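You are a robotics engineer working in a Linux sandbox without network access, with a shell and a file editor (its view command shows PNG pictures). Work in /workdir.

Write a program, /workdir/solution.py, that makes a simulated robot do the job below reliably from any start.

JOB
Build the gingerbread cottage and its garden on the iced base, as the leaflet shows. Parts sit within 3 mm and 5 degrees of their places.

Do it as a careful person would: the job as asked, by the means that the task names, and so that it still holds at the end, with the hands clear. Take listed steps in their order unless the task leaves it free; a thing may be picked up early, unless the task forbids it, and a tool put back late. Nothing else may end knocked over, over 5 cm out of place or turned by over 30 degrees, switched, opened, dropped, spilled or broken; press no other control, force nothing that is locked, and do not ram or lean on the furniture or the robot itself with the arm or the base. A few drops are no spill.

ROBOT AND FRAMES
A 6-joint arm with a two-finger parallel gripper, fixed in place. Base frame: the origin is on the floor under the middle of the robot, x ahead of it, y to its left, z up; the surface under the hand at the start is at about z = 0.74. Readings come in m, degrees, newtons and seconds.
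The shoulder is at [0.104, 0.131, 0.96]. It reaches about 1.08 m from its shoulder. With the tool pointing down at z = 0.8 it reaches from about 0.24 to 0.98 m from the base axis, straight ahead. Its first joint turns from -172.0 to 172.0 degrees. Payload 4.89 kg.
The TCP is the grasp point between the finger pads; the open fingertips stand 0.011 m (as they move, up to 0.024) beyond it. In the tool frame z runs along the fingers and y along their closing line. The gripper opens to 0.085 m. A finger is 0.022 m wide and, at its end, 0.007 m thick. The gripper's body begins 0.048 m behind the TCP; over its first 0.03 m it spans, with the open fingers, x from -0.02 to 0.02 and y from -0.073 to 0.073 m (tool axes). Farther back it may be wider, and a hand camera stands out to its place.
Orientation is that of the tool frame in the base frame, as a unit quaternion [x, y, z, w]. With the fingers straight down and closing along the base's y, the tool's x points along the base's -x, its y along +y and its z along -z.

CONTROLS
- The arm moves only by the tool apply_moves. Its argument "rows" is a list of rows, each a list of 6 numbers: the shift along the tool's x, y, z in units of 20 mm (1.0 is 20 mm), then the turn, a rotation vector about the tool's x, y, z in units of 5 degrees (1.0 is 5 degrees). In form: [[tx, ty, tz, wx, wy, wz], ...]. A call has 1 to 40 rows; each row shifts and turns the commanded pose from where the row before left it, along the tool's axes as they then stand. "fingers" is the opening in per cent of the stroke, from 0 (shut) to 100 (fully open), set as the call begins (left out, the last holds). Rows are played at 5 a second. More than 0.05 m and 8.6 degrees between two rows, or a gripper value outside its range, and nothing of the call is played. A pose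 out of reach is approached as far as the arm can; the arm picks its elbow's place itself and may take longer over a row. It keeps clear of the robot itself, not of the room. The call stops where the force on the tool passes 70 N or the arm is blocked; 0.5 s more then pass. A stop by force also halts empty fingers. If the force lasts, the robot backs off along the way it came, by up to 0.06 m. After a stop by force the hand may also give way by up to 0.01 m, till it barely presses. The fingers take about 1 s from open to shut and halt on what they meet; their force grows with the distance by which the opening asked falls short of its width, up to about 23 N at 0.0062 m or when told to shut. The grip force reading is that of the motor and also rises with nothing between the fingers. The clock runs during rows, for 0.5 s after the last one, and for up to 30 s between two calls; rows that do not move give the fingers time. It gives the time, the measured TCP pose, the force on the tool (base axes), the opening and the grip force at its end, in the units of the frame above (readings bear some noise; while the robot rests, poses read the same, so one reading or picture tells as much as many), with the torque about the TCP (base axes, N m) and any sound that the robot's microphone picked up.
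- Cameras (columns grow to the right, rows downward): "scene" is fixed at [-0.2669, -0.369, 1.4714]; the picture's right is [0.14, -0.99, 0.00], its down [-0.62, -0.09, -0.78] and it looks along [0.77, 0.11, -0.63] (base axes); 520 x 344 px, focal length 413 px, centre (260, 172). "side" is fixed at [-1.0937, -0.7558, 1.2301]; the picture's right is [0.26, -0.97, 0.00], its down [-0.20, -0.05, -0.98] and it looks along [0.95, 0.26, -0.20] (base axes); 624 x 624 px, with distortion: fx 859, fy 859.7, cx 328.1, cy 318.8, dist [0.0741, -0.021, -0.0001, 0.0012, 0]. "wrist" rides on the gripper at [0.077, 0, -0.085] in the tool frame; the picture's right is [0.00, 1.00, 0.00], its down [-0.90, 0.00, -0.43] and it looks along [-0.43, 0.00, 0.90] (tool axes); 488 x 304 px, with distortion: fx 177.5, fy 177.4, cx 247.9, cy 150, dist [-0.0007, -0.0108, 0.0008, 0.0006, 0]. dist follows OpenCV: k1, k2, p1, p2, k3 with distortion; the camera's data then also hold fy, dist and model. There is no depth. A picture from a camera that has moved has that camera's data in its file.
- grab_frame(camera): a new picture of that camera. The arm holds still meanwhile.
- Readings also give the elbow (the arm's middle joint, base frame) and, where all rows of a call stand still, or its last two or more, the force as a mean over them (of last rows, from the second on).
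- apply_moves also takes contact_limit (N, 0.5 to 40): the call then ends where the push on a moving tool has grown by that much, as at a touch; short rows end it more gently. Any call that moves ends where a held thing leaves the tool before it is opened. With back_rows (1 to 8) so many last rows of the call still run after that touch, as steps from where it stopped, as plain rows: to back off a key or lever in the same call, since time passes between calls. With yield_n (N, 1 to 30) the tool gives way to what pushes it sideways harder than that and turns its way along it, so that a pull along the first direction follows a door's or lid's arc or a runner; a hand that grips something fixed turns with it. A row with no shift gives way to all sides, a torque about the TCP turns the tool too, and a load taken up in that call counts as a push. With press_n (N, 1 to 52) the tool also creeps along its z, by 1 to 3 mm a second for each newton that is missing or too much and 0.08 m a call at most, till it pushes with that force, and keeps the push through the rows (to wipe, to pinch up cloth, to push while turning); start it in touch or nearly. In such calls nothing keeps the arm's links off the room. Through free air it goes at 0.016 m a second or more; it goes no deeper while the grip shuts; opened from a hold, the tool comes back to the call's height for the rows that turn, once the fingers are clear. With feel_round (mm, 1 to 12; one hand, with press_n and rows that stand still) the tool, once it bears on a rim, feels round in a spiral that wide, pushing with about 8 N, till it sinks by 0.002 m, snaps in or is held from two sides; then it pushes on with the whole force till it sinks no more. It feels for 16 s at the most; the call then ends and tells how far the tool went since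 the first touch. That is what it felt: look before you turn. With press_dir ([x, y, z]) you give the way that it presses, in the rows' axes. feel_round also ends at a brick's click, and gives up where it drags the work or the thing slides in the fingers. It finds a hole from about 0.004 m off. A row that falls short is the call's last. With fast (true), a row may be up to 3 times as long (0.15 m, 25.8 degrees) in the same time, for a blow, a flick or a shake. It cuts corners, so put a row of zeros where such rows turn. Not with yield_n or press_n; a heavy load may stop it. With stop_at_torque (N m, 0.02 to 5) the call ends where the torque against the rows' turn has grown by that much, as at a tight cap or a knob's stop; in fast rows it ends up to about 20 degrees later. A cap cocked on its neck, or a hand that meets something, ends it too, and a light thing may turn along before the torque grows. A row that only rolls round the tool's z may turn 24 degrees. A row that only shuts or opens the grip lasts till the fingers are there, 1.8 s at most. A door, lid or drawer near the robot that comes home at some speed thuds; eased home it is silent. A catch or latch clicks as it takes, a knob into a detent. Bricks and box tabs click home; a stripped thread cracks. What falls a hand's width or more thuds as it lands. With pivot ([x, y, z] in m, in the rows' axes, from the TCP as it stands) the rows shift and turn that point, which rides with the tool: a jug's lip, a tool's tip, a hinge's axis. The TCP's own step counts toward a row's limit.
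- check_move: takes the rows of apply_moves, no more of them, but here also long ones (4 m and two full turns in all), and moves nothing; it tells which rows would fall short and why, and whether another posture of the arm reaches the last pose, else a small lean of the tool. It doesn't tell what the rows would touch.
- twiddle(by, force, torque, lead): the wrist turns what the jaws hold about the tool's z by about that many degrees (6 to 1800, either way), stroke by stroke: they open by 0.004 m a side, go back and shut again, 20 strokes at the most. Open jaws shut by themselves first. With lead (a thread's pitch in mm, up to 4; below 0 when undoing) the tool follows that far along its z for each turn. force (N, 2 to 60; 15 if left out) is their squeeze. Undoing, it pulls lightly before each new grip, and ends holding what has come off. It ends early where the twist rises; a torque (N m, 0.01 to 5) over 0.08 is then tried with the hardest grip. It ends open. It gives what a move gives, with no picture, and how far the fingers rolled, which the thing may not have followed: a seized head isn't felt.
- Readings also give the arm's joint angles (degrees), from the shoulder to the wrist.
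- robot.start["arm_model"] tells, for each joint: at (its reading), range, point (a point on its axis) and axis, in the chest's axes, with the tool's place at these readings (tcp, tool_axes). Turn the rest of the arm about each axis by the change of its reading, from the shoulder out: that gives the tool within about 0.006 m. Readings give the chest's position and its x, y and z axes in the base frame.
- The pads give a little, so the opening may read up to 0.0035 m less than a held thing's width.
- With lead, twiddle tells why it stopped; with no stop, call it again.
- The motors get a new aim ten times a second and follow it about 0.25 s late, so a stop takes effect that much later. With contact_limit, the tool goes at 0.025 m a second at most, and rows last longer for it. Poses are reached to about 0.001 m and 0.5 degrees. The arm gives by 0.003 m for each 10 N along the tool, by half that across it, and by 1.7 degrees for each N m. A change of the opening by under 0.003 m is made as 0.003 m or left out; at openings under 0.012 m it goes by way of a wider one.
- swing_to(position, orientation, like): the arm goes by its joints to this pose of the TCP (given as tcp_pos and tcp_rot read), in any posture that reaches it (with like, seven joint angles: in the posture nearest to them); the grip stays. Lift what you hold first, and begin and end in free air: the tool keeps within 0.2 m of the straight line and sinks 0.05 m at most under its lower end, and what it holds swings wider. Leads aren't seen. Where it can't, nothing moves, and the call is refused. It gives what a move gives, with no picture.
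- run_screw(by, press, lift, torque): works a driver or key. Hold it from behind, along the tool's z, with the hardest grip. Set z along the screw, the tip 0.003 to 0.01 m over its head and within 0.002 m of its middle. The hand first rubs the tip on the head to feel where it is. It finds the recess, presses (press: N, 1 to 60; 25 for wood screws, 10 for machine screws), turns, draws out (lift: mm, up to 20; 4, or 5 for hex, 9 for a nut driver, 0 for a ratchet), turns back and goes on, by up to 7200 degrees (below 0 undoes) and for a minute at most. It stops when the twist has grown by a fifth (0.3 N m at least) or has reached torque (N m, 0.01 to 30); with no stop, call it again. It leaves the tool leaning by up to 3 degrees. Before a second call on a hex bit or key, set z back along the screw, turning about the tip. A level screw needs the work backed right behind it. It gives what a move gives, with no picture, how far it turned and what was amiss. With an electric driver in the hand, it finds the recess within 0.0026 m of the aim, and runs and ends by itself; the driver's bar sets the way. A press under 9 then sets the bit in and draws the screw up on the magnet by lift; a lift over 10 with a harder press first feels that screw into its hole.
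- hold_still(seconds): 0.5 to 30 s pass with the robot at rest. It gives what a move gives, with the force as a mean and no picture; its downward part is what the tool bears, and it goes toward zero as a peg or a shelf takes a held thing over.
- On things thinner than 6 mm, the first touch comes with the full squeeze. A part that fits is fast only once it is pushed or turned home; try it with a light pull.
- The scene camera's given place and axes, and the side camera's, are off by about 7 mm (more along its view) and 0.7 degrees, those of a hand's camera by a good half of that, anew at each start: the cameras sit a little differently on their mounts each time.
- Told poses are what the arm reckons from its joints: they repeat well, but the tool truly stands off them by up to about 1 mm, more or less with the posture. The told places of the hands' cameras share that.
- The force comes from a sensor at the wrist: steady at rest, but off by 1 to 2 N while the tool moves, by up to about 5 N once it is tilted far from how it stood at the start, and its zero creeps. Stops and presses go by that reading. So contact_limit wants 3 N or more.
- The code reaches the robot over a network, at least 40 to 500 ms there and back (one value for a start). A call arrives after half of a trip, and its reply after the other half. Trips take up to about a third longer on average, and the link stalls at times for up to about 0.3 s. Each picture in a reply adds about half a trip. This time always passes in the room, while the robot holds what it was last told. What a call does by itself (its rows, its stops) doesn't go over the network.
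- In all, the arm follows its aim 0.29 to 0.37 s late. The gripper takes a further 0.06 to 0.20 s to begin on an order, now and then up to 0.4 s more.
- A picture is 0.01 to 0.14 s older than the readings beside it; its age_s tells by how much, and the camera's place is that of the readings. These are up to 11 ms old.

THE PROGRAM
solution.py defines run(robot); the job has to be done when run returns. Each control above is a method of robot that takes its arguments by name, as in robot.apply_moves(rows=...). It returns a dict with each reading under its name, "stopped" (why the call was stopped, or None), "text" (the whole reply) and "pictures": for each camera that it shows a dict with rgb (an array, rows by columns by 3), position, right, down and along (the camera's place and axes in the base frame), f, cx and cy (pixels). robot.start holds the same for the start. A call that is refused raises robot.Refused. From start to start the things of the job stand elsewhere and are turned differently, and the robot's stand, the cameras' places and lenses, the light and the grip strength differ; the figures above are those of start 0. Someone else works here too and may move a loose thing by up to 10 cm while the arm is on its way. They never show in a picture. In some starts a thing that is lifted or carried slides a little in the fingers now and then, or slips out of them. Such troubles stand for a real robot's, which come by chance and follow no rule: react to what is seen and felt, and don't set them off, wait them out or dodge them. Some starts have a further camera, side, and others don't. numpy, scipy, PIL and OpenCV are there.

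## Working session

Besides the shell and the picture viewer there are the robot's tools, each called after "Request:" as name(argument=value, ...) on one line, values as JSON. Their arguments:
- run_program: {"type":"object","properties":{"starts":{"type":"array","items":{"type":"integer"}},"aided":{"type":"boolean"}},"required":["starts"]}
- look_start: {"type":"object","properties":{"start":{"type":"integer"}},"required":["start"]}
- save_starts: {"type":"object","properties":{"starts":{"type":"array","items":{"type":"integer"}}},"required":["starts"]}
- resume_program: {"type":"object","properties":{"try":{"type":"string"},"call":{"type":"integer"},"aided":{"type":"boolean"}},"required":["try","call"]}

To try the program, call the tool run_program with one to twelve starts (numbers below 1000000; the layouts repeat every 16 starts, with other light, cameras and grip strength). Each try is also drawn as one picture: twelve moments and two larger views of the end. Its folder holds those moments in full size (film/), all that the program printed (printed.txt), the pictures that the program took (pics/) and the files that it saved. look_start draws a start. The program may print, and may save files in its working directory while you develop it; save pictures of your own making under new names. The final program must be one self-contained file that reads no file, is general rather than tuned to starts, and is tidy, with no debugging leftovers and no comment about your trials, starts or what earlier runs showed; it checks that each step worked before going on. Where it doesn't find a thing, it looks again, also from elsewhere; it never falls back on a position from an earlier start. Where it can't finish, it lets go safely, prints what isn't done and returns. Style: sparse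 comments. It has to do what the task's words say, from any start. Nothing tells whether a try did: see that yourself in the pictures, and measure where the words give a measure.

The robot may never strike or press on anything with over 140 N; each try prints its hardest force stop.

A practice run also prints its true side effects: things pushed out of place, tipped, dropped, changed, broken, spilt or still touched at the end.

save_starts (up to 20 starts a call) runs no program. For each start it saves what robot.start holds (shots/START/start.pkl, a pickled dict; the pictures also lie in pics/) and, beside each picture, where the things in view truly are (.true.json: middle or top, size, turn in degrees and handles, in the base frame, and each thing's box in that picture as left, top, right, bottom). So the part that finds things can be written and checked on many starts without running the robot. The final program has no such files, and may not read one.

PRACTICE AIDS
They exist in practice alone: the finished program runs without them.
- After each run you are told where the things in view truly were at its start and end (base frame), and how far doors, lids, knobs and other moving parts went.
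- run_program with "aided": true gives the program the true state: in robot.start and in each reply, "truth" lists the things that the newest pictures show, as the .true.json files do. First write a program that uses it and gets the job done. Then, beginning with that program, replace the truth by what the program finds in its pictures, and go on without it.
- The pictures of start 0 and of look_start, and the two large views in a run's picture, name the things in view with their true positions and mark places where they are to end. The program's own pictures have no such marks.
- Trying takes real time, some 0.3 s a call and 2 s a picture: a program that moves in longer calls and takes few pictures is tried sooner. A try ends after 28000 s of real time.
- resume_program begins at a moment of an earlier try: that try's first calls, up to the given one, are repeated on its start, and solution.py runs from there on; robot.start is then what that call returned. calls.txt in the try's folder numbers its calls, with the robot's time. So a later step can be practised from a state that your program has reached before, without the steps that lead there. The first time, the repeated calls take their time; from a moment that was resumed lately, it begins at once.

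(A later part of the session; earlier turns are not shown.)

View /workdir/start0/pics/000_scene.png

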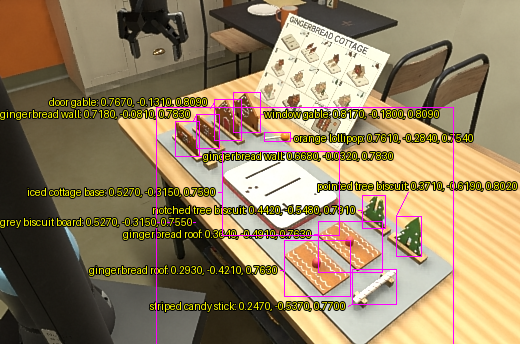

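```bash
cd /workdir && ls . runs tmp shots/0 shots/0/pics && cat runs/007*/printed.txt | head -150 | cut -c1-200
```

```text
.:
build.sh
core.py
pics
runs
shots
solution.py
src
start0
tmp

runs:
002_start7
003_start7
004_start7
005_start7
006_start7
007_start7

shots/0:
pics
start.pkl

shots/0/pics:
000_scene.json
000_scene.png
000_scene.true.json
000_side.json
000_side.png
000_side.true.json
000_wrist.json
000_wrist.png
000_wrist.true.json

tmp:
a.png
all_scene.png
all_wrist.png
b.png
cal0.py
cal1.py
cal7.pkl
exp1.py
fits.py
geo.py
lay.py
leaf.py
lg.py
mont.py
t1.py
arrive err [0.5 0.4 0.2] [ 0.26  0.02 -0.23] abs [0.5 0.4 0.2] [ 0.26  0.02 -0.23] [-47.2  12.2 114.4 126.6  90.3  -2.4]
t0 0.3 err [0.3 0.6 0.1] [ 0.26  0.02 -0.33] abs [0.6 0.6 0.1] [ 0.26  0.02 -0.33] [-47.2  12.1 114.4 126.6  90.3  -2.4]
t0 0.6 err [-0.   0.3  0. ] [ 0.26  0.02 -0.33] abs [0.6 0.3 0. ] [ 0.26  0.02 -0.33] [-47.2  12.1 114.5 126.6  90.3  -2.5]
t0 0.9 err [-0.3  0.4  0.1] [ 0.26  0.02 -0.33] abs [0.6 0.4 0.1] [ 0.26  0.02 -0.33] [-47.2  12.1 114.5 126.6  90.3  -2.5]
t0 1.2 err [-0.6  0.4  0. ] [ 0.26  0.02 -0.33] abs [0.6 0.4 0. ] [ 0.26  0.02 -0.33] [-47.2  12.1 114.5 126.6  90.3  -2.5]
t0 1.5 err [ 0.3 -0.1 -0.1] [ 0.26  0.02 -0.33] abs [ 1.8 -0.1 -0.1] [ 0.26  0.02 -0.33] [-47.2  11.9 114.7 126.6  90.3  -2.5]
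t0 1.8 err [-0.   0.1 -0.1] [ 0.26  0.02 -0.33] abs [ 1.8  0.1 -0.1] [ 0.26  0.02 -0.33] [-47.2  11.9 114.7 126.6  90.3  -2.5]
t0 2.1 err [-0.4  0.  -0.1] [ 0.26  0.02 -0.33] abs [ 1.7  0.  -0.1] [ 0.26  0.02 -0.33] [-47.2  11.9 114.7 126.6  90.3  -2.5]
t0 2.4 err [-0.6  0.1 -0.1] [ 0.26  0.02 -0.33] abs [ 1.8  0.1 -0.1] [ 0.26  0.02 -0.33] [-47.2  11.9 114.7 126.6  90.3  -2.5]
t0 2.7 err [ 0.3  0.5 -0.1] [ 0.26  0.02 -0.33] abs [ 3.   0.5 -0.1] [ 0.26  0.02 -0.33] [-47.2  11.8 114.9 126.7  90.3  -2.4]
t0 3.0 err [ 0.   0.5 -0.1] [ 0.26  0.02 -0.33] abs [ 3.   0.5 -0.1] [ 0.26  0.02 -0.33] [-47.2  11.8 114.9 126.7  90.3  -2.4]
t0 3.3 err [-0.3  0.5 -0.1] [ 0.26  0.02 -0.33] abs [ 3.   0.5 -0.1] [ 0.26  0.02 -0.33] [-47.2  11.8 114.9 126.7  90.3  -2.4]
t0 3.6 err [ 0.   0.2 -0.1] [ 0.26  0.02 -0.33] abs [ 3.6  0.2 -0.1] [ 0.26  0.02 -0.33] [-47.2  11.7 115.  126.7  90.3  -2.5]
t0 3.3 err [ 0.3  0.2 -0.1] [ 0.26  0.02 -0.33] abs [ 3.6  0.2 -0.1] [ 0.26  0.02 -0.33] [-47.2  11.7 115.  126.7  90.3  -2.5]
t0 3.0 err [ 0.6  0.2 -0.1] [ 0.26  0.02 -0.33] abs [ 3.6  0.2 -0.1] [ 0.26  0.02 -0.33] [-47.2  11.7 115.  126.7  90.3  -2.5]
t0 2.7 err [ 0.2  0.5 -0.2] [ 0.26  0.02 -0.33] abs [ 2.9  0.5 -0.2] [ 0.26  0.02 -0.33] [-47.2  11.8 114.8 126.6  90.3  -2.4]
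t0 2.4 err [ 0.4  0.4 -0.2] [ 0.26  0.02 -0.33] abs [ 2.8  0.4 -0.2] [ 0.26  0.02 -0.33] [-47.2  11.8 114.8 126.6  90.3  -2.4]
t0 2.1 err [ 0.7  0.4 -0.2] [ 0.26  0.02 -0.33] abs [ 2.8  0.4 -0.2] [ 0.26  0.02 -0.33] [-47.2  11.8 114.8 126.6  90.3  -2.4]
t0 1.8 err [ 0.1  0.5 -0.1] [ 0.26  0.02 -0.33] abs [ 1.9  0.5 -0.1] [ 0.26  0.02 -0.33] [-47.2  11.9 114.7 126.6  90.3  -2.5]
t0 1.5 err [ 0.4  0.5 -0.2] [ 0.26  0.02 -0.33] abs [ 1.9  0.5 -0.2] [ 0.26  0.02 -0.33] [-47.2  11.9 114.7 126.6  90.3  -2.5]
t0 1.2 err [ 0.7  0.5 -0.1] [ 0.26  0.02 -0.33] abs [ 1.9  0.5 -0.1] [ 0.26  0.02 -0.33] [-47.2  11.9 114.7 126.6  90.3  -2.5]
t0 0.9 err [0.  0.9 0.1] [ 0.26  0.02 -0.33] abs [0.9 0.9 0.1] [ 0.26  0.02 -0.33] [-47.1  12.1 114.5 126.6  90.3  -2.4]
t0 0.6 err [0.4 0.8 0.1] [ 0.26  0.02 -0.33] abs [1.  0.8 0.1] [ 0.26  0.02 -0.33] [-47.2  12.  114.5 126.6  90.3  -2.4]
t0 0.3 err [0.7 0.8 0.1] [ 0.26  0.02 -0.33] abs [1.  0.8 0.1] [ 0.26  0.02 -0.33] [-47.2  12.  114.5 126.6  90.3  -2.4]
t0 0.0 err [0.2 0.5 0. ] [ 0.26  0.02 -0.33] abs [0.2 0.5 0. ] [ 0.26  0.02 -0.33] [-47.2  12.1 114.4 126.5  90.3  -2.4]
t1 0.3 err [0.2 0.2 0. ] [ 0.26  0.02 -0.33] abs [0.2 0.5 0. ] [ 0.26  0.02 -0.33] [-47.2  12.1 114.4 126.5  90.3  -2.4]
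t1 0.6 err [ 0.2 -0.1  0. ] [ 0.26  0.02 -0.33] abs [0.2 0.5 0. ] [ 0.26  0.02 -0.33] [-47.2  12.1 114.4 126.5  90.3  -2.4]
t1 0.9 err [ 0.4  0.4 -0.1] [ 0.26  0.02 -0.33] abs [ 0.4  1.3 -0.1] [ 0.26  0.02 -0.33] [-47.1  12.1 114.4 126.5  90.3  -2.3]
t1 1.2 err [ 0.4  0.  -0.1] [ 0.26  0.02 -0.33] abs [ 0.4  1.2 -0.1] [ 0.26  0.02 -0.33] [-47.1  12.1 114.4 126.5  90.3  -2.3]
t1 1.5 err [ 0.4 -0.2 -0.1] [ 0.26  0.02 -0.33] abs [ 0.4  1.3 -0.1] [ 0.26  0.02 -0.33] [-47.1  12.1 114.4 126.5  90.3  -2.3]
t1 1.8 err [-0.1  0.5 -0.1] [ 0.26  0.02 -0.33] abs [-0.1  2.3 -0.1] [ 0.26  0.02 -0.33] [-47.   12.2 114.3 126.5  90.3  -2.2]
t1 2.1 err [-0.1  0.2 -0.1] [ 0.26  0.02 -0.33] abs [-0.1  2.3 -0.1] [ 0.26  0.02 -0.33] [-47.   12.2 114.3 126.5  90.3  -2.2]
t1 2.4 err [-0.1 -0.2 -0.1] [ 0.26  0.02 -0.33] abs [-0.1  2.2 -0.1] [ 0.26  0.02 -0.33] [-47.   12.2 114.3 126.5  90.3  -2.2]
t1 2.7 err [0.6 0.4 0. ] [ 0.26  0.02 -0.33] abs [0.6 3.1 0. ] [ 0.26  0.02 -0.33] [-46.9  12.2 114.4 126.5  90.3  -2.1]
t1 3.0 err [0.5 0.  0. ] [ 0.26  0.02 -0.33] abs [0.5 3.  0. ] [ 0.26  0.02 -0.33] [-46.9  12.2 114.4 126.5  90.3  -2.1]
t1 3.3 err [ 0.5 -0.3  0. ] [ 0.26  0.02 -0.33] abs [0.5 3.  0. ] [ 0.26  0.02 -0.33] [-46.9  12.2 114.4 126.5  90.3  -2.1]
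t1 3.6 err [ 0.1  0.6 -0.2] [ 0.26  0.02 -0.33] abs [ 0.1  4.2 -0.2] [ 0.26  0.02 -0.33] [-46.8  12.2 114.3 126.5  90.3  -2. ]
t1 3.3 err [ 0.1  0.9 -0.3] [ 0.26  0.02 -0.33] abs [ 0.1  4.2 -0.3] [ 0.26  0.02 -0.33] [-46.8  12.2 114.3 126.5  90.3  -2. ]
t1 3.0 err [ 0.1  1.1 -0.3] [ 0.26  0.02 -0.33] abs [ 0.1  4.1 -0.3] [ 0.26  0.02 -0.33] [-46.8  12.2 114.3 126.5  90.3  -2. ]
t1 2.7 err [-0.4  0.4  0. ] [ 0.26  0.02 -0.33] abs [-0.4  3.1  0. ] [ 0.26  0.02 -0.33] [-46.9  12.3 114.2 126.5  90.3  -2.1]
t1 2.4 err [-0.4  0.8 -0.1] [ 0.26  0.02 -0.33] abs [-0.4  3.2 -0.1] [ 0.26  0.02 -0.33] [-46.9  12.3 114.2 126.5  90.3  -2.1]
t1 2.1 err [ 0.6  0.7 -0.3] [ 0.26  0.02 -0.33] abs [ 0.6  2.8 -0.3] [ 0.26  0.02 -0.33] [-46.9  12.1 114.4 126.5  90.3  -2.2]
t1 1.8 err [ 0.1  0.2 -0.1] [ 0.26  0.02 -0.33] abs [ 0.1  2.  -0.1] [ 0.26  0.02 -0.33] [-47.   12.2 114.4 126.5  90.3  -2.3]
t1 1.5 err [ 0.1  0.5 -0.1] [ 0.26  0.02 -0.33] abs [ 0.1  2.  -0.1] [ 0.26  0.02 -0.33] [-47.   12.2 114.4 126.5  90.3  -2.3]
t1 1.2 err [ 0.1  0.8 -0.1] [ 0.26  0.02 -0.33] abs [ 0.1  2.  -0.1] [ 0.26  0.02 -0.33] [-47.   12.2 114.4 126.5  90.3  -2.3]
t1 0.9 err [ 0.1  1.1 -0.1] [ 0.26  0.02 -0.33] abs [ 0.1  2.  -0.1] [ 0.26  0.02 -0.33] [-47.   12.2 114.4 126.5  90.3  -2.3]
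t1 0.6 err [-0.2  0.2 -0.2] [ 0.26  0.02 -0.33] abs [-0.2  0.8 -0.2] [ 0.26  0.02 -0.33] [-47.1  12.2 114.3 126.5  90.3  -2.4]
t1 0.3 err [-0.2  0.6 -0.2] [ 0.26  0.02 -0.33] abs [-0.2  0.9 -0.2] [ 0.26  0.02 -0.33] [-47.1  12.2 114.3 126.5  90.3  -2.4]
t1 0.0 err [-0.2  0.9 -0.2] [ 0.26  0.02 -0.33] abs [-0.2  0.9 -0.2] [ 0.26  0.02 -0.33] [-47.1  12.2 114.3 126.5  90.3  -2.4]
t2 0.3 err [0.  0.8 0.3] [ 0.26  0.02 -0.33] abs [0.  0.8 0.6] [ 0.26  0.02 -0.33] [-47.1  12.3 114.4 126.7  90.3  -2.4]
t2 0.6 err [0.  0.8 0. ] [ 0.26  0.02 -0.33] abs [0.  0.8 0.6] [ 0.26  0.02 -0.33] [-47.1  12.3 114.4 126.7  90.3  -2.4]
t2 0.9 err [ 0.   0.8 -0.3] [ 0.26  0.02 -0.33] abs [0.  0.8 0.6] [ 0.26  0.02 -0.33] [-47.1  12.3 114.4 126.7  90.3  -2.4]
t2 1.2 err [ 0.   0.8 -0.6] [ 0.26  0.02 -0.33] abs [0.  0.8 0.6] [ 0.26  0.02 -0.33] [-47.1  12.3 114.4 126.7  90.3  -2.4]
t2 1.5 err [-0.2  0.9  0.4] [ 0.26  0.02 -0.33] abs [-0.2  0.9  1.9] [ 0.26  0.02 -0.33] [-47.1  12.4 114.5 126.8  90.3  -2.4]
t2 1.8 err [-0.2  0.9  0. ] [ 0.26  0.02 -0.33] abs [-0.2  0.9  1.8] [ 0.26  0.02 -0.33] [-47.1  12.3 114.5 126.8  90.3  -2.4]
t2 2.1 err [-0.2  0.9 -0.3] [ 0.26  0.02 -0.33] abs [-0.2  0.9  1.8] [ 0.26  0.02 -0.33] [-47.1  12.4 114.5 126.8  90.3  -2.4]
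t2 2.4 err [0.  1.  0.5] [ 0.26  0.02 -0.33] abs [0.  1.  2.9] [ 0.26  0.02 -0.33] [-47.1  12.4 114.5 127.   90.3  -2.4]
t2 2.7 err [0.  1.  0.1] [ 0.26  0.02 -0.33] abs [0.  1.  2.8] [ 0.26  0.02 -0.33] [-47.1  12.4 114.5 127.   90.3  -2.4]
t2 3.0 err [ 0.   1.  -0.2] [ 0.26  0.02 -0.33] abs [0.  1.  2.8] [ 0.26  0.02 -0.33] [-47.1  12.4 114.5 127.   90.3  -2.4]
t2 3.3 err [-0.3  1.   0.4] [ 0.26  0.02 -0.33] abs [-0.3  1.   3.7] [ 0.26  0.02 -0.33] [-47.1  12.5 114.6 127.1  90.3  -2.4]
t2 3.6 err [-0.3  1.   0. ] [ 0.26  0.02 -0.33] abs [-0.3  1.   3.6] [ 0.26  0.02 -0.33] [-47.1  12.5 114.6 127.1  90.3  -2.4]
t2 3.3 err [-0.3  1.   0.3] [ 0.26  0.02 -0.33] abs [-0.3  1.   3.6] [ 0.26  0.02 -0.33] [-47.1  12.5 114.6 127.1  90.3  -2.4]
t2 3.0 err [-0.3  1.   0.6] [ 0.26  0.02 -0.33] abs [-0.3  1.   3.6] [ 0.26  0.02 -0.33] [-47.1  12.5 114.6 127.1  90.3  -2.4]
t2 2.7 err [-0.1  0.9  0.1] [ 0.26  0.02 -0.33] abs [-0.1  0.9  2.8] [ 0.26  0.02 -0.33] [-47.1  12.4 114.5 127.   90.3  -2.4]
t2 2.4 err [-0.1  0.9  0.4] [ 0.26  0.02 -0.33] abs [-0.1  0.9  2.8] [ 0.26  0.02 -0.33] [-47.1  12.4 114.5 127.   90.3  -2.4]
t2 2.1 err [-0.1  0.9  0.7] [ 0.26  0.02 -0.33] abs [-0.1  0.9  2.8] [ 0.26  0.02 -0.33] [-47.1  12.4 114.5 127.   90.3  -2.4]
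t2 1.8 err [-0.1  1.   0.2] [ 0.26  0.02 -0.33] abs [-0.1  1.   2. ] [ 0.26  0.02 -0.33] [-47.1  12.3 114.5 126.8  90.3  -2.4]
t2 1.5 err [-0.1  1.   0.5] [ 0.26  0.02 -0.33] abs [-0.1  1.   2. ] [ 0.26  0.02 -0.33] [-47.1  12.4 114.5 126.8  90.3  -2.4]
t2 1.2 err [-0.1  1.   0.8] [ 0.26  0.02 -0.33] abs [-0.1  1.   2. ] [ 0.26  0.02 -0.33] [-47.1  12.4 114.5 126.8  90.3  -2.4]
t2 0.9 err [-0.2  1.1 -0.2] [ 0.26  0.02 -0.33] abs [-0.2  1.1  0.7] [ 0.26  0.02 -0.33] [-47.1  12.3 114.4 126.7  90.3  -2.4]
t2 0.6 err [-0.2  1.1  0.1] [ 0.26  0.02 -0.33] abs [-0.2  1.1  0.7] [ 0.26  0.02 -0.33] [-47.1  12.3 114.4 126.7  90.3  -2.4]
t2 0.3 err [-0.2  1.1  0.4] [ 0.26  0.02 -0.33] abs [-0.2  1.1  0.7] [ 0.26  0.02 -0.33] [-47.1  12.3 114.4 126.7  90.3  -2.4]
t2 0.0 err [-0.1  0.7 -0.2] [ 0.26  0.02 -0.33] abs [-0.1  0.7 -0.2] [ 0.26  0.02 -0.33] [-47.1  12.2 114.3 126.5  90.3  -2.4]
r0 0.15 err [-0.1  0.7 -0.2] [ 0.11  0.02 -0.33] abs [-0.1  0.7 -0.2] [ 0.26  0.02 -0.33] [-47.1  12.2 114.3 126.5  90.3  -2.4]
r0 0.30 err [-0.1  0.7 -0.2] [-0.04  0.02 -0.33] abs [-0.1  0.7 -0.2] [ 0.26  0.02 -0.33] [-47.1  12.2 114.3 126.5  90.3  -2.4]
r0 0.45 err [-0.1  0.7 -0.2] [-0.19  0.02 -0.33] abs [-0.1  0.7 -0.2] [ 0.26  0.02 -0.33] [-47.1  12.2 114.3 126.5  90.3  -2.4]
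r0 0.60 err [-0.1  0.7 -0.2] [-0.34  0.02 -0.33] abs [-0.1  0.7 -0.2] [ 0.26  0.02 -0.33] [-47.1  12.2 114.3 126.5  90.3  -2.4]
r0 0.75 err [-0.1  0.8 -0.2] [-0.07 -0.16 -0.33] abs [-0.1  0.8 -0.2] [ 0.68 -0.16 -0.33] [-46.9  12.2 114.4 126.8  90.7  -2.2]
r0 0.90 err [-0.1  0.7 -0.2] [-0.22 -0.16 -0.33] abs [-0.1  0.7 -0.2] [ 0.68 -0.16 -0.33] [-46.9  12.2 114.4 126.8  90.7  -2.2]
r0 1.05 err [-0.1  0.7 -0.2] [-0.37 -0.16 -0.33] abs [-0.1  0.7 -0.2] [ 0.68 -0.16 -0.33] [-46.9  12.2 114.4 126.8  90.7  -2.2]
r0 1.20 err [ 0.6  0.3 -0.1] [ 0.23  0.15 -0.33] abs [ 0.6  0.3 -0.1] [ 1.43  0.15 -0.33] [-46.7  12.3 114.2 126.4  91.4  -1.9]
r0 1.05 err [ 0.5  0.2 -0.1] [ 0.38  0.15 -0.33] abs [ 0.5  0.2 -0.1] [ 1.43  0.15 -0.33] [-46.7  12.3 114.2 126.4  91.4  -1.9]
r0 0.90 err [ 0.6 -0.  -0.2] [-0.22 -0.16 -0.33] abs [ 0.6 -0.  -0.2] [ 0.68 -0.16 -0.33] [-47.   12.1 114.5 126.8  90.7  -2.3]
r0 0.75 err [ 0.6  0.1 -0.1] [-0.07 -0.16 -0.33] abs [ 0.6  0.1 -0.1] [ 0.68 -0.16 -0.33] [-47.   12.1 114.5 126.8  90.7  -2.3]
r0 0.60 err [ 0.6  0.1 -0.2] [ 0.08 -0.16 -0.33] abs [ 0.6  0.1 -0.2] [ 0.68 -0.16 -0.33] [-47.   12.1 114.5 126.8  90.7  -2.3]
r0 0.45 err [ 0.6  0.1 -0.1] [ 0.23 -0.16 -0.33] abs [ 0.6  0.1 -0.1] [ 0.68 -0.16 -0.33] [-47.   12.1 114.5 126.8  90.7  -2.3]
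r0 0.30 err [ 0.6 -0.  -0.1] [-0.04  0.02 -0.33] abs [ 0.6 -0.  -0.1] [ 0.26  0.02 -0.33] [-47.2  12.1 114.4 126.5  90.3  -2.5]
r0 0.15 err [ 0.6 -0.  -0.2] [ 0.11  0.02 -0.33] abs [ 0.6 -0.  -0.2] [ 0.26  0.02 -0.33] [-47.2  12.1 114.4 126.5  90.3  -2.5]
r0 0.00 err [ 0.6 -0.  -0.2] [ 0.26  0.02 -0.33] abs [ 0.6 -0.  -0.2] [ 0.26  0.02 -0.33] [-47.2  12.1 114.4 126.5  90.3  -2.5]
r2 0.15 err [ 0.6 -0.  -0.1] [ 0.36 -0.03  0.03] abs [ 0.6 -0.  -0.1] [ 0.36 -0.03  0.18] [-47.2  12.1 114.4 126.5  90.3  -2. ]
r2 0.30 err [ 0.6 -0.  -0.1] [ 0.36 -0.03 -0.12] abs [ 0.6 -0.  -0.1] [ 0.36 -0.03  0.18] [-47.2  12.1 114.4 126.5  90.3  -2. ]
r2 0.45 err [ 0.6 -0.  -0.2] [ 0.36 -0.03 -0.27] abs [ 0.6 -0.  -0.2] [ 0.36 -0.03  0.18] [-47.2  12.1 114.4 126.5  90.3  -2. ]
r2 0.60 err [ 0.6 -0.  -0.2] [ 0.36 -0.03 -0.42] abs [ 0.6 -0.  -0.2] [ 0.36 -0.03  0.18] [-47.2  12.1 114.4 126.5  90.3  -2. ]
r2 0.75 err [ 0.6 -0.  -0.1] [ 0.26  0.02 -0.1 ] abs [ 0.6 -0.  -0.1] [0.26 0.02 0.65] [-47.2  12.1 114.4 126.5  90.3  -1.5]
r2 0.90 err [ 0.6 -0.  -0.1] [ 0.26  0.02 -0.25] abs [ 0.6 -0.  -0.1] [0.26 0.02 0.65] [-47.2  12.1 114.4 126.5  90.3  -1.5]
r2 1.05 err [ 0.6 -0.  -0.2] [ 0.26  0.02 -0.4 ] abs [ 0.6 -0.  -0.2] [0.26 0.02 0.65] [-47.2  12.1 114.4 126.5  90.3  -1.5]
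r2 1.20 err [ 0.6 -0.  -0.1] [ 0.36 -0.03 -0.04] abs [ 0.6 -0.  -0.1] [ 0.36 -0.03  1.16] [-47.2  12.1 114.4 126.5  90.3  -1. ]
r2 1.05 err [ 0.6 -0.  -0.1] [ 0.36 -0.03  0.11] abs [ 0.6 -0.  -0.1] [ 0.36 -0.03  1.16] [-47.2  12.1 114.4 126.5  90.3  -1. ]
r2 0.90 err [ 0.6 -0.  -0.2] [ 0.36 -0.03 -0.21] abs [ 0.6 -0.  -0.2] [ 0.36 -0.03  0.69] [-47.2  12.1 114.4 126.5  90.3  -1.5]
r2 0.75 err [ 0.6 -0.  -0.2] [ 0.36 -0.03 -0.06] abs [ 0.6 -0.  -0.2] [ 0.36 -0.03  0.69] [-47.2  12.1 114.4 126.5  90.3  -1.5]
r2 0.60 err [ 0.6 -0.  -0.2] [ 0.36 -0.03  0.09] abs [ 0.6 -0.  -0.2] [ 0.36 -0.03  0.69] [-47.2  12.1 114.4 126.5  90.3  -1.5]
r2 0.45 err [ 0.6 -0.1 -0.1] [ 0.26  0.02 -0.27] abs [ 0.6 -0.1 -0.1] [0.26 0.02 0.18] [-47.2  12.1 114.4 126.5  90.3  -2. ]
r2 0.30 err [ 0.6 -0.1 -0.1] [ 0.26  0.02 -0.12] abs [ 0.6 -0.1 -0.1] [0.26 0.02 0.18] [-47.2  12.1 114.4 126.5  90.3  -2. ]
r2 0.15 err [ 0.6 -0.1 -0.1] [0.26 0.02 0.03] abs [ 0.6 -0.1 -0.1] [0.26 0.02 0.18] [-47.2  12.1 114.4 126.5  90.3  -2. ]
r2 0.00 err [ 0.6 -0.1 -0.2] [0.26 0.02 0.18] abs [ 0.6 -0.1 -0.2] [0.26 0.02 0.18] [-47.2  12.1 114.4 126.5  90.3  -2. ]
up err [ 0.1 -0.1 -0.1] [-0.11  0.04 -0.23] abs [  0.1  -0.1 -30.1] [-0.11  0.04 -0.23] [-47.4   9.6 112.3 121.9  89.9  -2.6]
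down1 err [ 0.1 -0.1  0.2] [-0.04 -0.11 -0.08] abs [ 0.1 -0.1  0.2] [-0.04 -0.11 -0.08] [-47.4  12.1 114.5 126.7  90.   -2.5]
up err [-0.1 -0.2  0.1] [-0.04 -0.11 -0.08] abs [ -0.1  -0.2 -29.9] [-0.04 -0.11 -0.08] [-47.4   9.6 112.3 122.   90.   -2.5]
down1 err [0.1 0.3 0.1] [-0.04 -0.11 -0.08] abs [0.1 0.3 0.1] [-0.04 -0.11 -0.08] [-47.3  12.1 114.5 126.7  90.   -2.4]
up err [ 0.   0.3 -0.3] [-0.04 -0.11 -0.08] abs [  0.    0.3 -30.3] [-0.04 -0.11 -0.08] [-47.3   9.6 112.3 121.9  90.   -2.5]
down1 err [0.5 0.2 0. ] [-0.04 -0.11 -0.08] abs [0.5 0.2 0. ] [-0.04 -0.11 -0.08] [-47.4  12.  114.5 126.6  90.   -2.5]
up err [0.1 0.1 0.2] [-0.04 -0.11 -0.08] abs [  0.1   0.1 -29.8] [-0.04 -0.11 -0.08] [-47.4   9.6 112.3 122.   90.   -2.5]
down2 err [0.3 0.  0.3] [-0.04 -0.11 -0.08] abs [0.3 0.  0.3] [-0.04 -0.11 -0.08] [-47.4  12.1 114.6 126.7  90.   -2.5]
up err [0.4 0.1 0.3] [-0.04 -0.11 -0.08] abs [  0.4   0.1 -29.7] [-0.04 -0.11 -0.08] [-47.4   9.6 112.4 122.   90.   -2.5]
down2 err [0.4 0.1 0.4] [-0.04 -0.11 -0.08] abs [0.4 0.1 0.4] [-0.04 -0.11 -0.08] [-47.4  12.1 114.6 126.7  90.   -2.5]
up err [ 0.2 -0.1  0.1] [-0.04 -0.11 -0.08] abs [  0.2  -0.1 -29.9] [-0.04 -0.11 -0.08] [-47.4   9.6 112.3 122.   90.   -2.5]
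down2 err [0.3 0.  0. ] [-0.04 -0.11 -0.08] abs [0.3 0.  0. ] [-0.04 -0.11 -0.08] [-47.4  12.1 114.5 126.6  90.   -2.5]
up err [0. 0. 0.] [-0.04 -0.11 -0.08] abs [  0.   0. -30.] [-0.04 -0.11 -0.08] [-47.4   9.6 112.3 122.   90.   -2.5]
down3 err [0.1 0.4 0.5] [-0.04 -0.11 -0.08] abs [0.1 0.4 0.5] [-0.04 -0.11 -0.08] [-47.3  12.1 114.5 126.7  90.   -2.5]
up err [0.1 0.3 0.1] [-0.04 -0.11 -0.08] abs [  0.1   0.3 -29.9] [-0.04 -0.11 -0.08] [-47.3   9.6 112.3 122.   90.   -2.5]
down3 err [0.  0.3 0.2] [-0.04 -0.11 -0.08] abs [0.  0.3 0.2] [-0.04 -0.11 -0.08] [-47.4  12.1 114.5 126.7  90.   -2.5]
up err [0.1 0.2 0. ] [-0.04 -0.11 -0.08] abs [  0.1   0.2 -30. ] [-0.04 -0.11 -0.08] [-47.4   9.6 112.3 122.   90.   -2.5]
down3 err [0.  0.1 0.4] [-0.04 -0.11 -0.08] abs [0.  0.1 0.4] [-0.04 -0.11 -0.08] [-47.4  12.1 114.5 126.7  90.   -2.5]
up err [0.  0.3 0. ] [-0.04 -0.11 -0.08] abs [  0.    0.3 -30. ] [-0.04 -0.11 -0.08] [-47.4   9.6 112.3 122.   90.   -2.5]
down5 err [0.1 0.2 0.5] [-0.04 -0.11 -0.08] abs [0.1 0.2 0.5] [-0.04 -0.11 -0.08] [-47.4  12.1 114.5 126.7  90.   -2.5]
up err [ 0.4  0.3 -0.1] [-0.04 -0.11 -0.08] abs [  0.4   0.3 -30.1] [-0.04 -0.11 -0.08] [-47.4   9.6 112.3 122.   90.   -2.5]
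down5 err [0.1 0.1 0.7] [-0.04 -0.11 -0.08] abs [0.1 0.1 0.7] [-0.04 -0.11 -0.08] [-47.4  12.1 114.6 126.7  90.   -2.5]
up err [-0.1  0.2  0.2] [-0.04 -0.11 -0.08] abs [ -0.1   0.2 -29.8] [-0.04 -0.11 -0.08] [-47.4   9.6 112.3 122.   90.   -2.5]
down5 err [0.1 0.1 0.2] [-0.04 -0.11 -0.08] abs [0.1 0.1 0.2] [-0.04 -0.11 -0.08] [-47.4  12.1 114.5 126.7  90.   -2.5]
up err [0.4 0.2 0.4] [-0.04 -0.11 -0.08] abs [  0.4   0.2 -29.6] [-0.04 -0.11 -0.08] [-47.4   9.6 112.3 122.   90.   -2.5]
down10 err [0.4 0.2 0.4] [-0.04 -0.11 -0.08] abs [0.4 0.2 0.4] [-0.04 -0.11 -0.08] [-47.4  12.1 114.5 126.7  90.   -2.5]
up err [-0.1  0.1 -0.3] [-0.04 -0.11 -0.08] abs [ -0.1   0.1 -30.3] [-0.04 -0.11 -0.08] [-47.4   9.6 112.3 121.9  90.   -2.5]
down10 err [-0.1  0.1  0.2] [-0.04 -0.11 -0.08] abs [-0.1  0.1  0.2] [-0.04 -0.11 -0.08] [-47.4  12.1 114.5 126.7  90.   -2.5]
up err [0.  0.1 0.3] [-0.04 -0.11 -0.08] abs [  0.    0.1 -29.7] [-0.04 -0.11 -0.08] [-47.4   9.6 112.3 122.   90.   -2.5]
down10 err [-0.2 -0.2  0.2] [-0.04 -0.11 -0.08] abs [-0.2 -0.2  0.2] [-0.04 -0.11 -0.08] [-47.4  12.1 114.5 126.7  90.   -2.5]
up err [-0.2  0.2 -0.1] [-0.04 -0.11 -0.08] abs [ -0.2   0.2 -30.1] [-0.04 -0.11 -0.08] [-47.4   9.6 112.3 122.   90.   -2.5]
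down30 err [-0.1  0.1  0. ] [-0.    0.   -0.08] abs [-0.1  0.1  0. ] [-0.    0.   -0.08] [-47.4  12.1 114.5 126.6  90.   -2.5]
up err [ 0.   0.  -0.1] [-0.04 -0.11 -0.08] abs [  0.    0.  -30.1] [-0.04 -0.11 -0.08] [-47.4   9.6 112.3 121.9  90.   -2.5]
down30 err [-0.4 -0.1  0.2] [-0.    0.   -0.08] abs [-0.4 -0.1  0.2] [-0.    0.   -0.08] [-47.4  12.1 114.5 126.6  90.   -2.5]
up err [-0.1 -0.  -0.3] [-0.04 -0.11 -0.08] abs [ -0.1  -0.  -30.3] [-0.04 -0.11 -0.08] [-47.4   9.6 112.3 122.   90.   -2.5]
down30 err [ 0.2  0.1 -0.1] [-0.    0.   -0.08] abs [ 0.2  0.1 -0.1] [-0.    0.   -0.08] [-47.4  12.1 114.5 126.6  90.   -2.5]
```

```bash
cd /workdir && python3 -c "
import json;print(json.dumps(json.load(open('shots/0/pics/000_scene.true.json')))[:2500])"; cat tmp/lay.py; python3 tmp/lay.py 0 1 2 3 4 5 6 7 8 9 10 11 12 13 14 15 | grep -i -E "lolli|roof|start|leaf" | cut -c1-150
```

```text
{"time_s": 0.0, "things": [{"name": "gingerbread wall", "centre": [0.668, -0.032, 0.783], "size": [0.116, 0.007, 0.066], "yaw": -135.0, "tilt": 0, "foot_top_z": [0.75, 0.816], "box": [175, 121, 199, 156]}, {"name": "gingerbread wall", "centre": [0.718, -0.081, 0.783], "size": [0.116, 0.007, 0.066], "yaw": -135.0, "tilt": 0, "foot_top_z": [0.75, 0.816], "box": [196, 114, 219, 148]}, {"name": "door gable", "centre": [0.767, -0.131, 0.809], "size": [0.141, 0.007, 0.118], "yaw": -135.0, "tilt": 0, "foot_top_z": [0.75, 0.868], "box": [214, 99, 241, 140]}, {"name": "window gable", "centre": [0.817, -0.18, 0.809], "size": [0.141, 0.007, 0.118], "yaw": -135.0, "tilt": 0, "foot_top_z": [0.75, 0.868], "box": [233, 92, 260, 132]}, {"name": "gingerbread roof", "centre": [0.293, -0.421, 0.763], "size": [0.076, 0.124, 0.026], "yaw": -45.0, "tilt": 0, "foot_top_z": [0.75, 0.776], "box": [284, 240, 350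, 296]}, {"name": "gingerbread roof", "centre": [0.364, -0.491, 0.763], "size": [0.076, 0.124, 0.026], "yaw": -45.0, "tilt": 0, "foot_top_z": [0.75, 0.776], "box": [318, 221, 382, 272]}, {"name": "striped candy stick", "centre": [0.247, -0.537, 0.77], "size": [0.012, 0.12, 0.012], "yaw": -135.0, "tilt": 0, "foot_top_z": [0.764, 0.776], "box": [352, 269, 396, 304]}, {"name": "notched tree biscuit", "centre": [0.442, -0.548, 0.791], "size": [0.064, 0.007, 0.082], "yaw": -135.0, "tilt": 0, "foot_top_z": [0.75, 0.832], "box": [362, 195, 385, 228]}, {"name": "pointed tree biscuit", "centre": [0.371, -0.619, 0.802], "size": [0.064, 0.007, 0.104], "yaw": -135.0, "tilt": 0, "foot_top_z": [0.75, 0.854], "box": [396, 216, 421, 256]}, {"name": "orange lollipop", "centre": [0.761, -0.284, 0.754], "size": [0.03, 0.03, 0.081], "yaw": 11.0, "tilt": 89, "foot_top_z": [0.734, 0.773], "box": [264, 132, 290, 141]}, {"name": "iced cottage base", "centre": [0.527, -0.315, 0.759], "size": [0.256, 0.196, 0.018], "yaw": -135.0, "tilt": 0, "foot_top_z": [0.75, 0.768], "box": [222, 151, 339, 235]}, {"name": "grey biscuit board", "centre": [0.527, -0.315, 0.755], "size": [0.84, 0.3, 0.03], "yaw": -135.0, "tilt": 0, "foot_top_z": [0.74, 0.77], "box": [156, 107, 453, 344]}]}
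import json, numpy as np, glob, sys
for s in map(int,sys.argv[1:]):
    T={}
    for cam in ('scene','side','wrist'):
        try: th=json.load(open(f'shots/{s}/pics/000_{cam}.true.json'))['things']
        except: continue
        for t in th: T[(t['name'],tuple(t['centre']))]=t
    b=[t for t in T.values() if 'iced' in t['name']][0]
    a=np.radians(b['yaw']); R=np.array([[np.cos(a),np.sin(a)],[-np.sin(a),np.cos(a)]])
    print('start',s,'base',b['centre'],b['yaw'],b['size'], len(T))
    for t in T.values():
        if t is b: continue
        p=R@(np.array(t['centre'][:2])-b['centre'][:2])
        if 'roof' in t['name'] or 'lolli' in t['name'] or t['tilt']:
          print('   %-22s %6.3f %6.3f z %.3f yaw %6.1f tilt %3d'%(t['name'],p[0],p[1],t['centre'][2]-0.74,(t['yaw']-b['yaw']+180)%360-180,t['tilt']), {k:v for k,v in t.items() if k not in ('name','centre','size','yaw','tilt','foot_top_z','box')} or '')
start 0 base [0.527, -0.315, 0.759] -135.0 [0.256, 0.196, 0.018] 12
   gingerbread roof        0.240 -0.091 z 0.023 yaw   90.0 tilt   0 
   gingerbread roof        0.240  0.009 z 0.023 yaw   90.0 tilt   0 
   orange lollipop        -0.187  0.144 z 0.014 yaw  146.0 tilt  89 
start 1 base [0.456, -0.456, 0.759] -135.0 [0.256, 0.196, 0.018] 12
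   gingerbread roof        0.244 -0.135 z 0.023 yaw  109.0 tilt   0 
   gingerbread roof        0.238  0.035 z 0.023 yaw  -98.0 tilt   0 
   orange lollipop        -0.068  0.136 z 0.020 yaw   95.0 tilt  80 
start 2 base [0.562, -0.279, 0.759] -135.0 [0.256, 0.196, 0.018] 12
   gingerbread roof        0.238 -0.149 z 0.023 yaw  101.0 tilt   0 
   gingerbread roof        0.240  0.011 z 0.023 yaw   90.0 tilt   0 
   orange lollipop        -0.058 -0.139 z 0.014 yaw   -7.0 tilt  89 
start 3 base [0.562, -0.279, 0.759] -135.0 [0.256, 0.196, 0.018] 12
   gingerbread roof        0.235 -0.117 z 0.023 yaw -168.0 tilt   0 
   gingerbread roof        0.240  0.011 z 0.023 yaw   90.0 tilt   0 
   orange lollipop        -0.161  0.034 z 0.021 yaw  -57.0 tilt  83 
start 4 base [0.597, -0.315, 0.759] -135.0 [0.256, 0.196, 0.018] 12
   gingerbread roof        0.240 -0.090 z 0.023 yaw   90.0 tilt   0 
   gingerbread roof        0.240  0.011 z 0.023 yaw   90.0 tilt   0 
   orange lollipop        -0.330 -0.005 z 0.020 yaw   89.0 tilt  79 
start 5 base [0.562, -0.421, 0.759] -135.0 [0.256, 0.196, 0.018] 12
   gingerbread roof        0.240 -0.090 z 0.023 yaw   90.0 tilt   0 
   gingerbread roof        0.240  0.011 z 0.023 yaw   90.0 tilt   0 
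   orange lollipop        -0.134 -0.157 z 0.016 yaw -150.0 tilt  70 
start 6 base [0.527, -0.385, 0.759] -135.0 [0.256, 0.196, 0.018] 11
   gingerbread roof        0.238 -0.113 z 0.023 yaw -118.0 tilt   0 
   gingerbread roof        0.414 -0.066 z 0.023 yaw    1.0 tilt   0 
   orange lollipop        -0.090  0.136 z 0.018 yaw   33.0 tilt  74 
start 7 base [0.491, -0.279, 0.759] -135.0 [0.256, 0.196, 0.018] 13
   gingerbread roof        0.240 -0.090 z 0.023 yaw   90.0 tilt   0 
   gingerbread roof        0.240  0.011 z 0.023 yaw   90.0 tilt   0 
   orange lollipop        -0.197  0.154 z 0.016 yaw   23.0 tilt  70 
start 8 base [0.491, -0.421, 0.759] -135.0 [0.256, 0.196, 0.018] 12
   gingerbread roof        0.240 -0.090 z 0.023 yaw   90.0 tilt   0 
   gingerbread roof        0.240  0.011 z 0.023 yaw   90.0 tilt   0 
   orange lollipop        -0.183  0.095 z 0.020 yaw -163.0 tilt  79 
start 9 base [0.562, -0.35, 0.759] -135.0 [0.256, 0.196, 0.018] 12
   gingerbread roof        0.240 -0.090 z 0.023 yaw   90.0 tilt   0 
   gingerbread roof        0.240  0.011 z 0.023 yaw   90.0 tilt   0 
   orange lollipop        -0.199  0.046 z 0.020 yaw  -15.0 tilt  80 
start 10 base [0.598, -0.385, 0.759] -135.0 [0.256, 0.196, 0.018] 12
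   gingerbread roof        0.240 -0.091 z 0.023 yaw   90.0 tilt   0 
   gingerbread roof        0.240  0.010 z 0.023 yaw   90.0 tilt   0 
   orange lollipop        -0.361 -0.151 z 0.014 yaw  -37.0 tilt  89 
start 11 base [0.562, -0.35, 0.759] -135.0 [0.256, 0.196, 0.018] 12
   gingerbread roof        0.258 -0.114 z 0.023 yaw -122.0 tilt   0 
   gingerbread roof        0.240  0.011 z 0.023 yaw   90.0 tilt   0 
   orange lollipop        -0.163 -0.011 z 0.020 yaw -121.0 tilt  79 
start 12 base [0.456, -0.385, 0.759] -135.0 [0.256, 0.196, 0.018] 12
   gingerbread roof        0.240 -0.090 z 0.023 yaw   90.0 tilt   0 
   gingerbread roof        0.240  0.010 z 0.023 yaw   90.0 tilt   0 
   orange lollipop        -0.371  0.153 z 0.016 yaw  -66.0 tilt  70 
start 13 base [0.456, -0.315, 0.759] -135.0 [0.256, 0.196, 0.018] 12
   gingerbread roof        0.240 -0.090 z 0.023 yaw   90.0 tilt   0 
   gingerbread roof        0.240  0.009 z 0.023 yaw   90.0 tilt   0 
   orange lollipop        -0.026 -0.155 z 0.016 yaw  137.0 tilt  70 
start 14 base [0.562, -0.421, 0.759] -135.0 [0.256, 0.196, 0.018] 12
   gingerbread roof        0.240 -0.090 z 0.023 yaw   90.0 tilt   0 
   gingerbread roof        0.247  0.018 z 0.023 yaw   85.0 tilt   0 
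   orange lollipop        -0.081  0.156 z 0.014 yaw -113.0 tilt  89 
start 15 base [0.598, -0.456, 0.759] -135.0 [0.256, 0.196, 0.018] 12
   gingerbread roof        0.240 -0.091 z 0.023 yaw   90.0 tilt   0 
   gingerbread roof        0.240  0.010 z 0.023 yaw   90.0 tilt   0 
   orange lollipop        -0.395 -0.016 z 0.020 yaw -163.0 tilt  80 
```

```bash
cd /workdir && cat > tmp/lol.py <<'E'
import json,cv2,numpy as np,glob,os
ims=[]
for s in range(16):
  for cam in ('scene','wrist'):
    t=json.load(open(f'shots/{s}/pics/000_{cam}.true.json'))
    t=t['things'] if isinstance(t,dict) else t
    im=cv2.imread(f'shots/{s}/pics/000_{cam}.png')
    o=[x for x in t if 'lollipop' in str(x.get('name',x))]
    if not o: ims.append(np.zeros((200,200,3),'u1'));continue
    b=o[0]['box'];c=((b[0]+b[2])/2,(b[1]+b[3])/2)
    p=cv2.getRectSubPix(im,(50,50),c);p=cv2.resize(p,None,fx=4,fy=4,interpolation=cv2.INTER_CUBIC)
    cv2.putText(p,str(s),(3,15),0,0.5,(255,0,0),1);ims.append(p)
cv2.imwrite('tmp/a.png',np.vstack([np.hstack(ims[i:i+8]) for i in range(0,32,8)]))
E
python3 tmp/lol.py
```

```text
Traceback (most recent call last):
  File "/workdir/tmp/lol.py", line 10, in <module>
    b=o[0]['box'];c=((b[0]+b[2])/2,(b[1]+b[3])/2)
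      ~~~~^^^^^^^
KeyError: 'box'
```

```bash
cd /workdir && sed -i "s/if 'lollipop' in str(x.get('name',x))\]/if 'lollipop' in x['name'] and 'box' in x]/" tmp/lol.py && python3 tmp/lol.py
```

```text
(no output)
```

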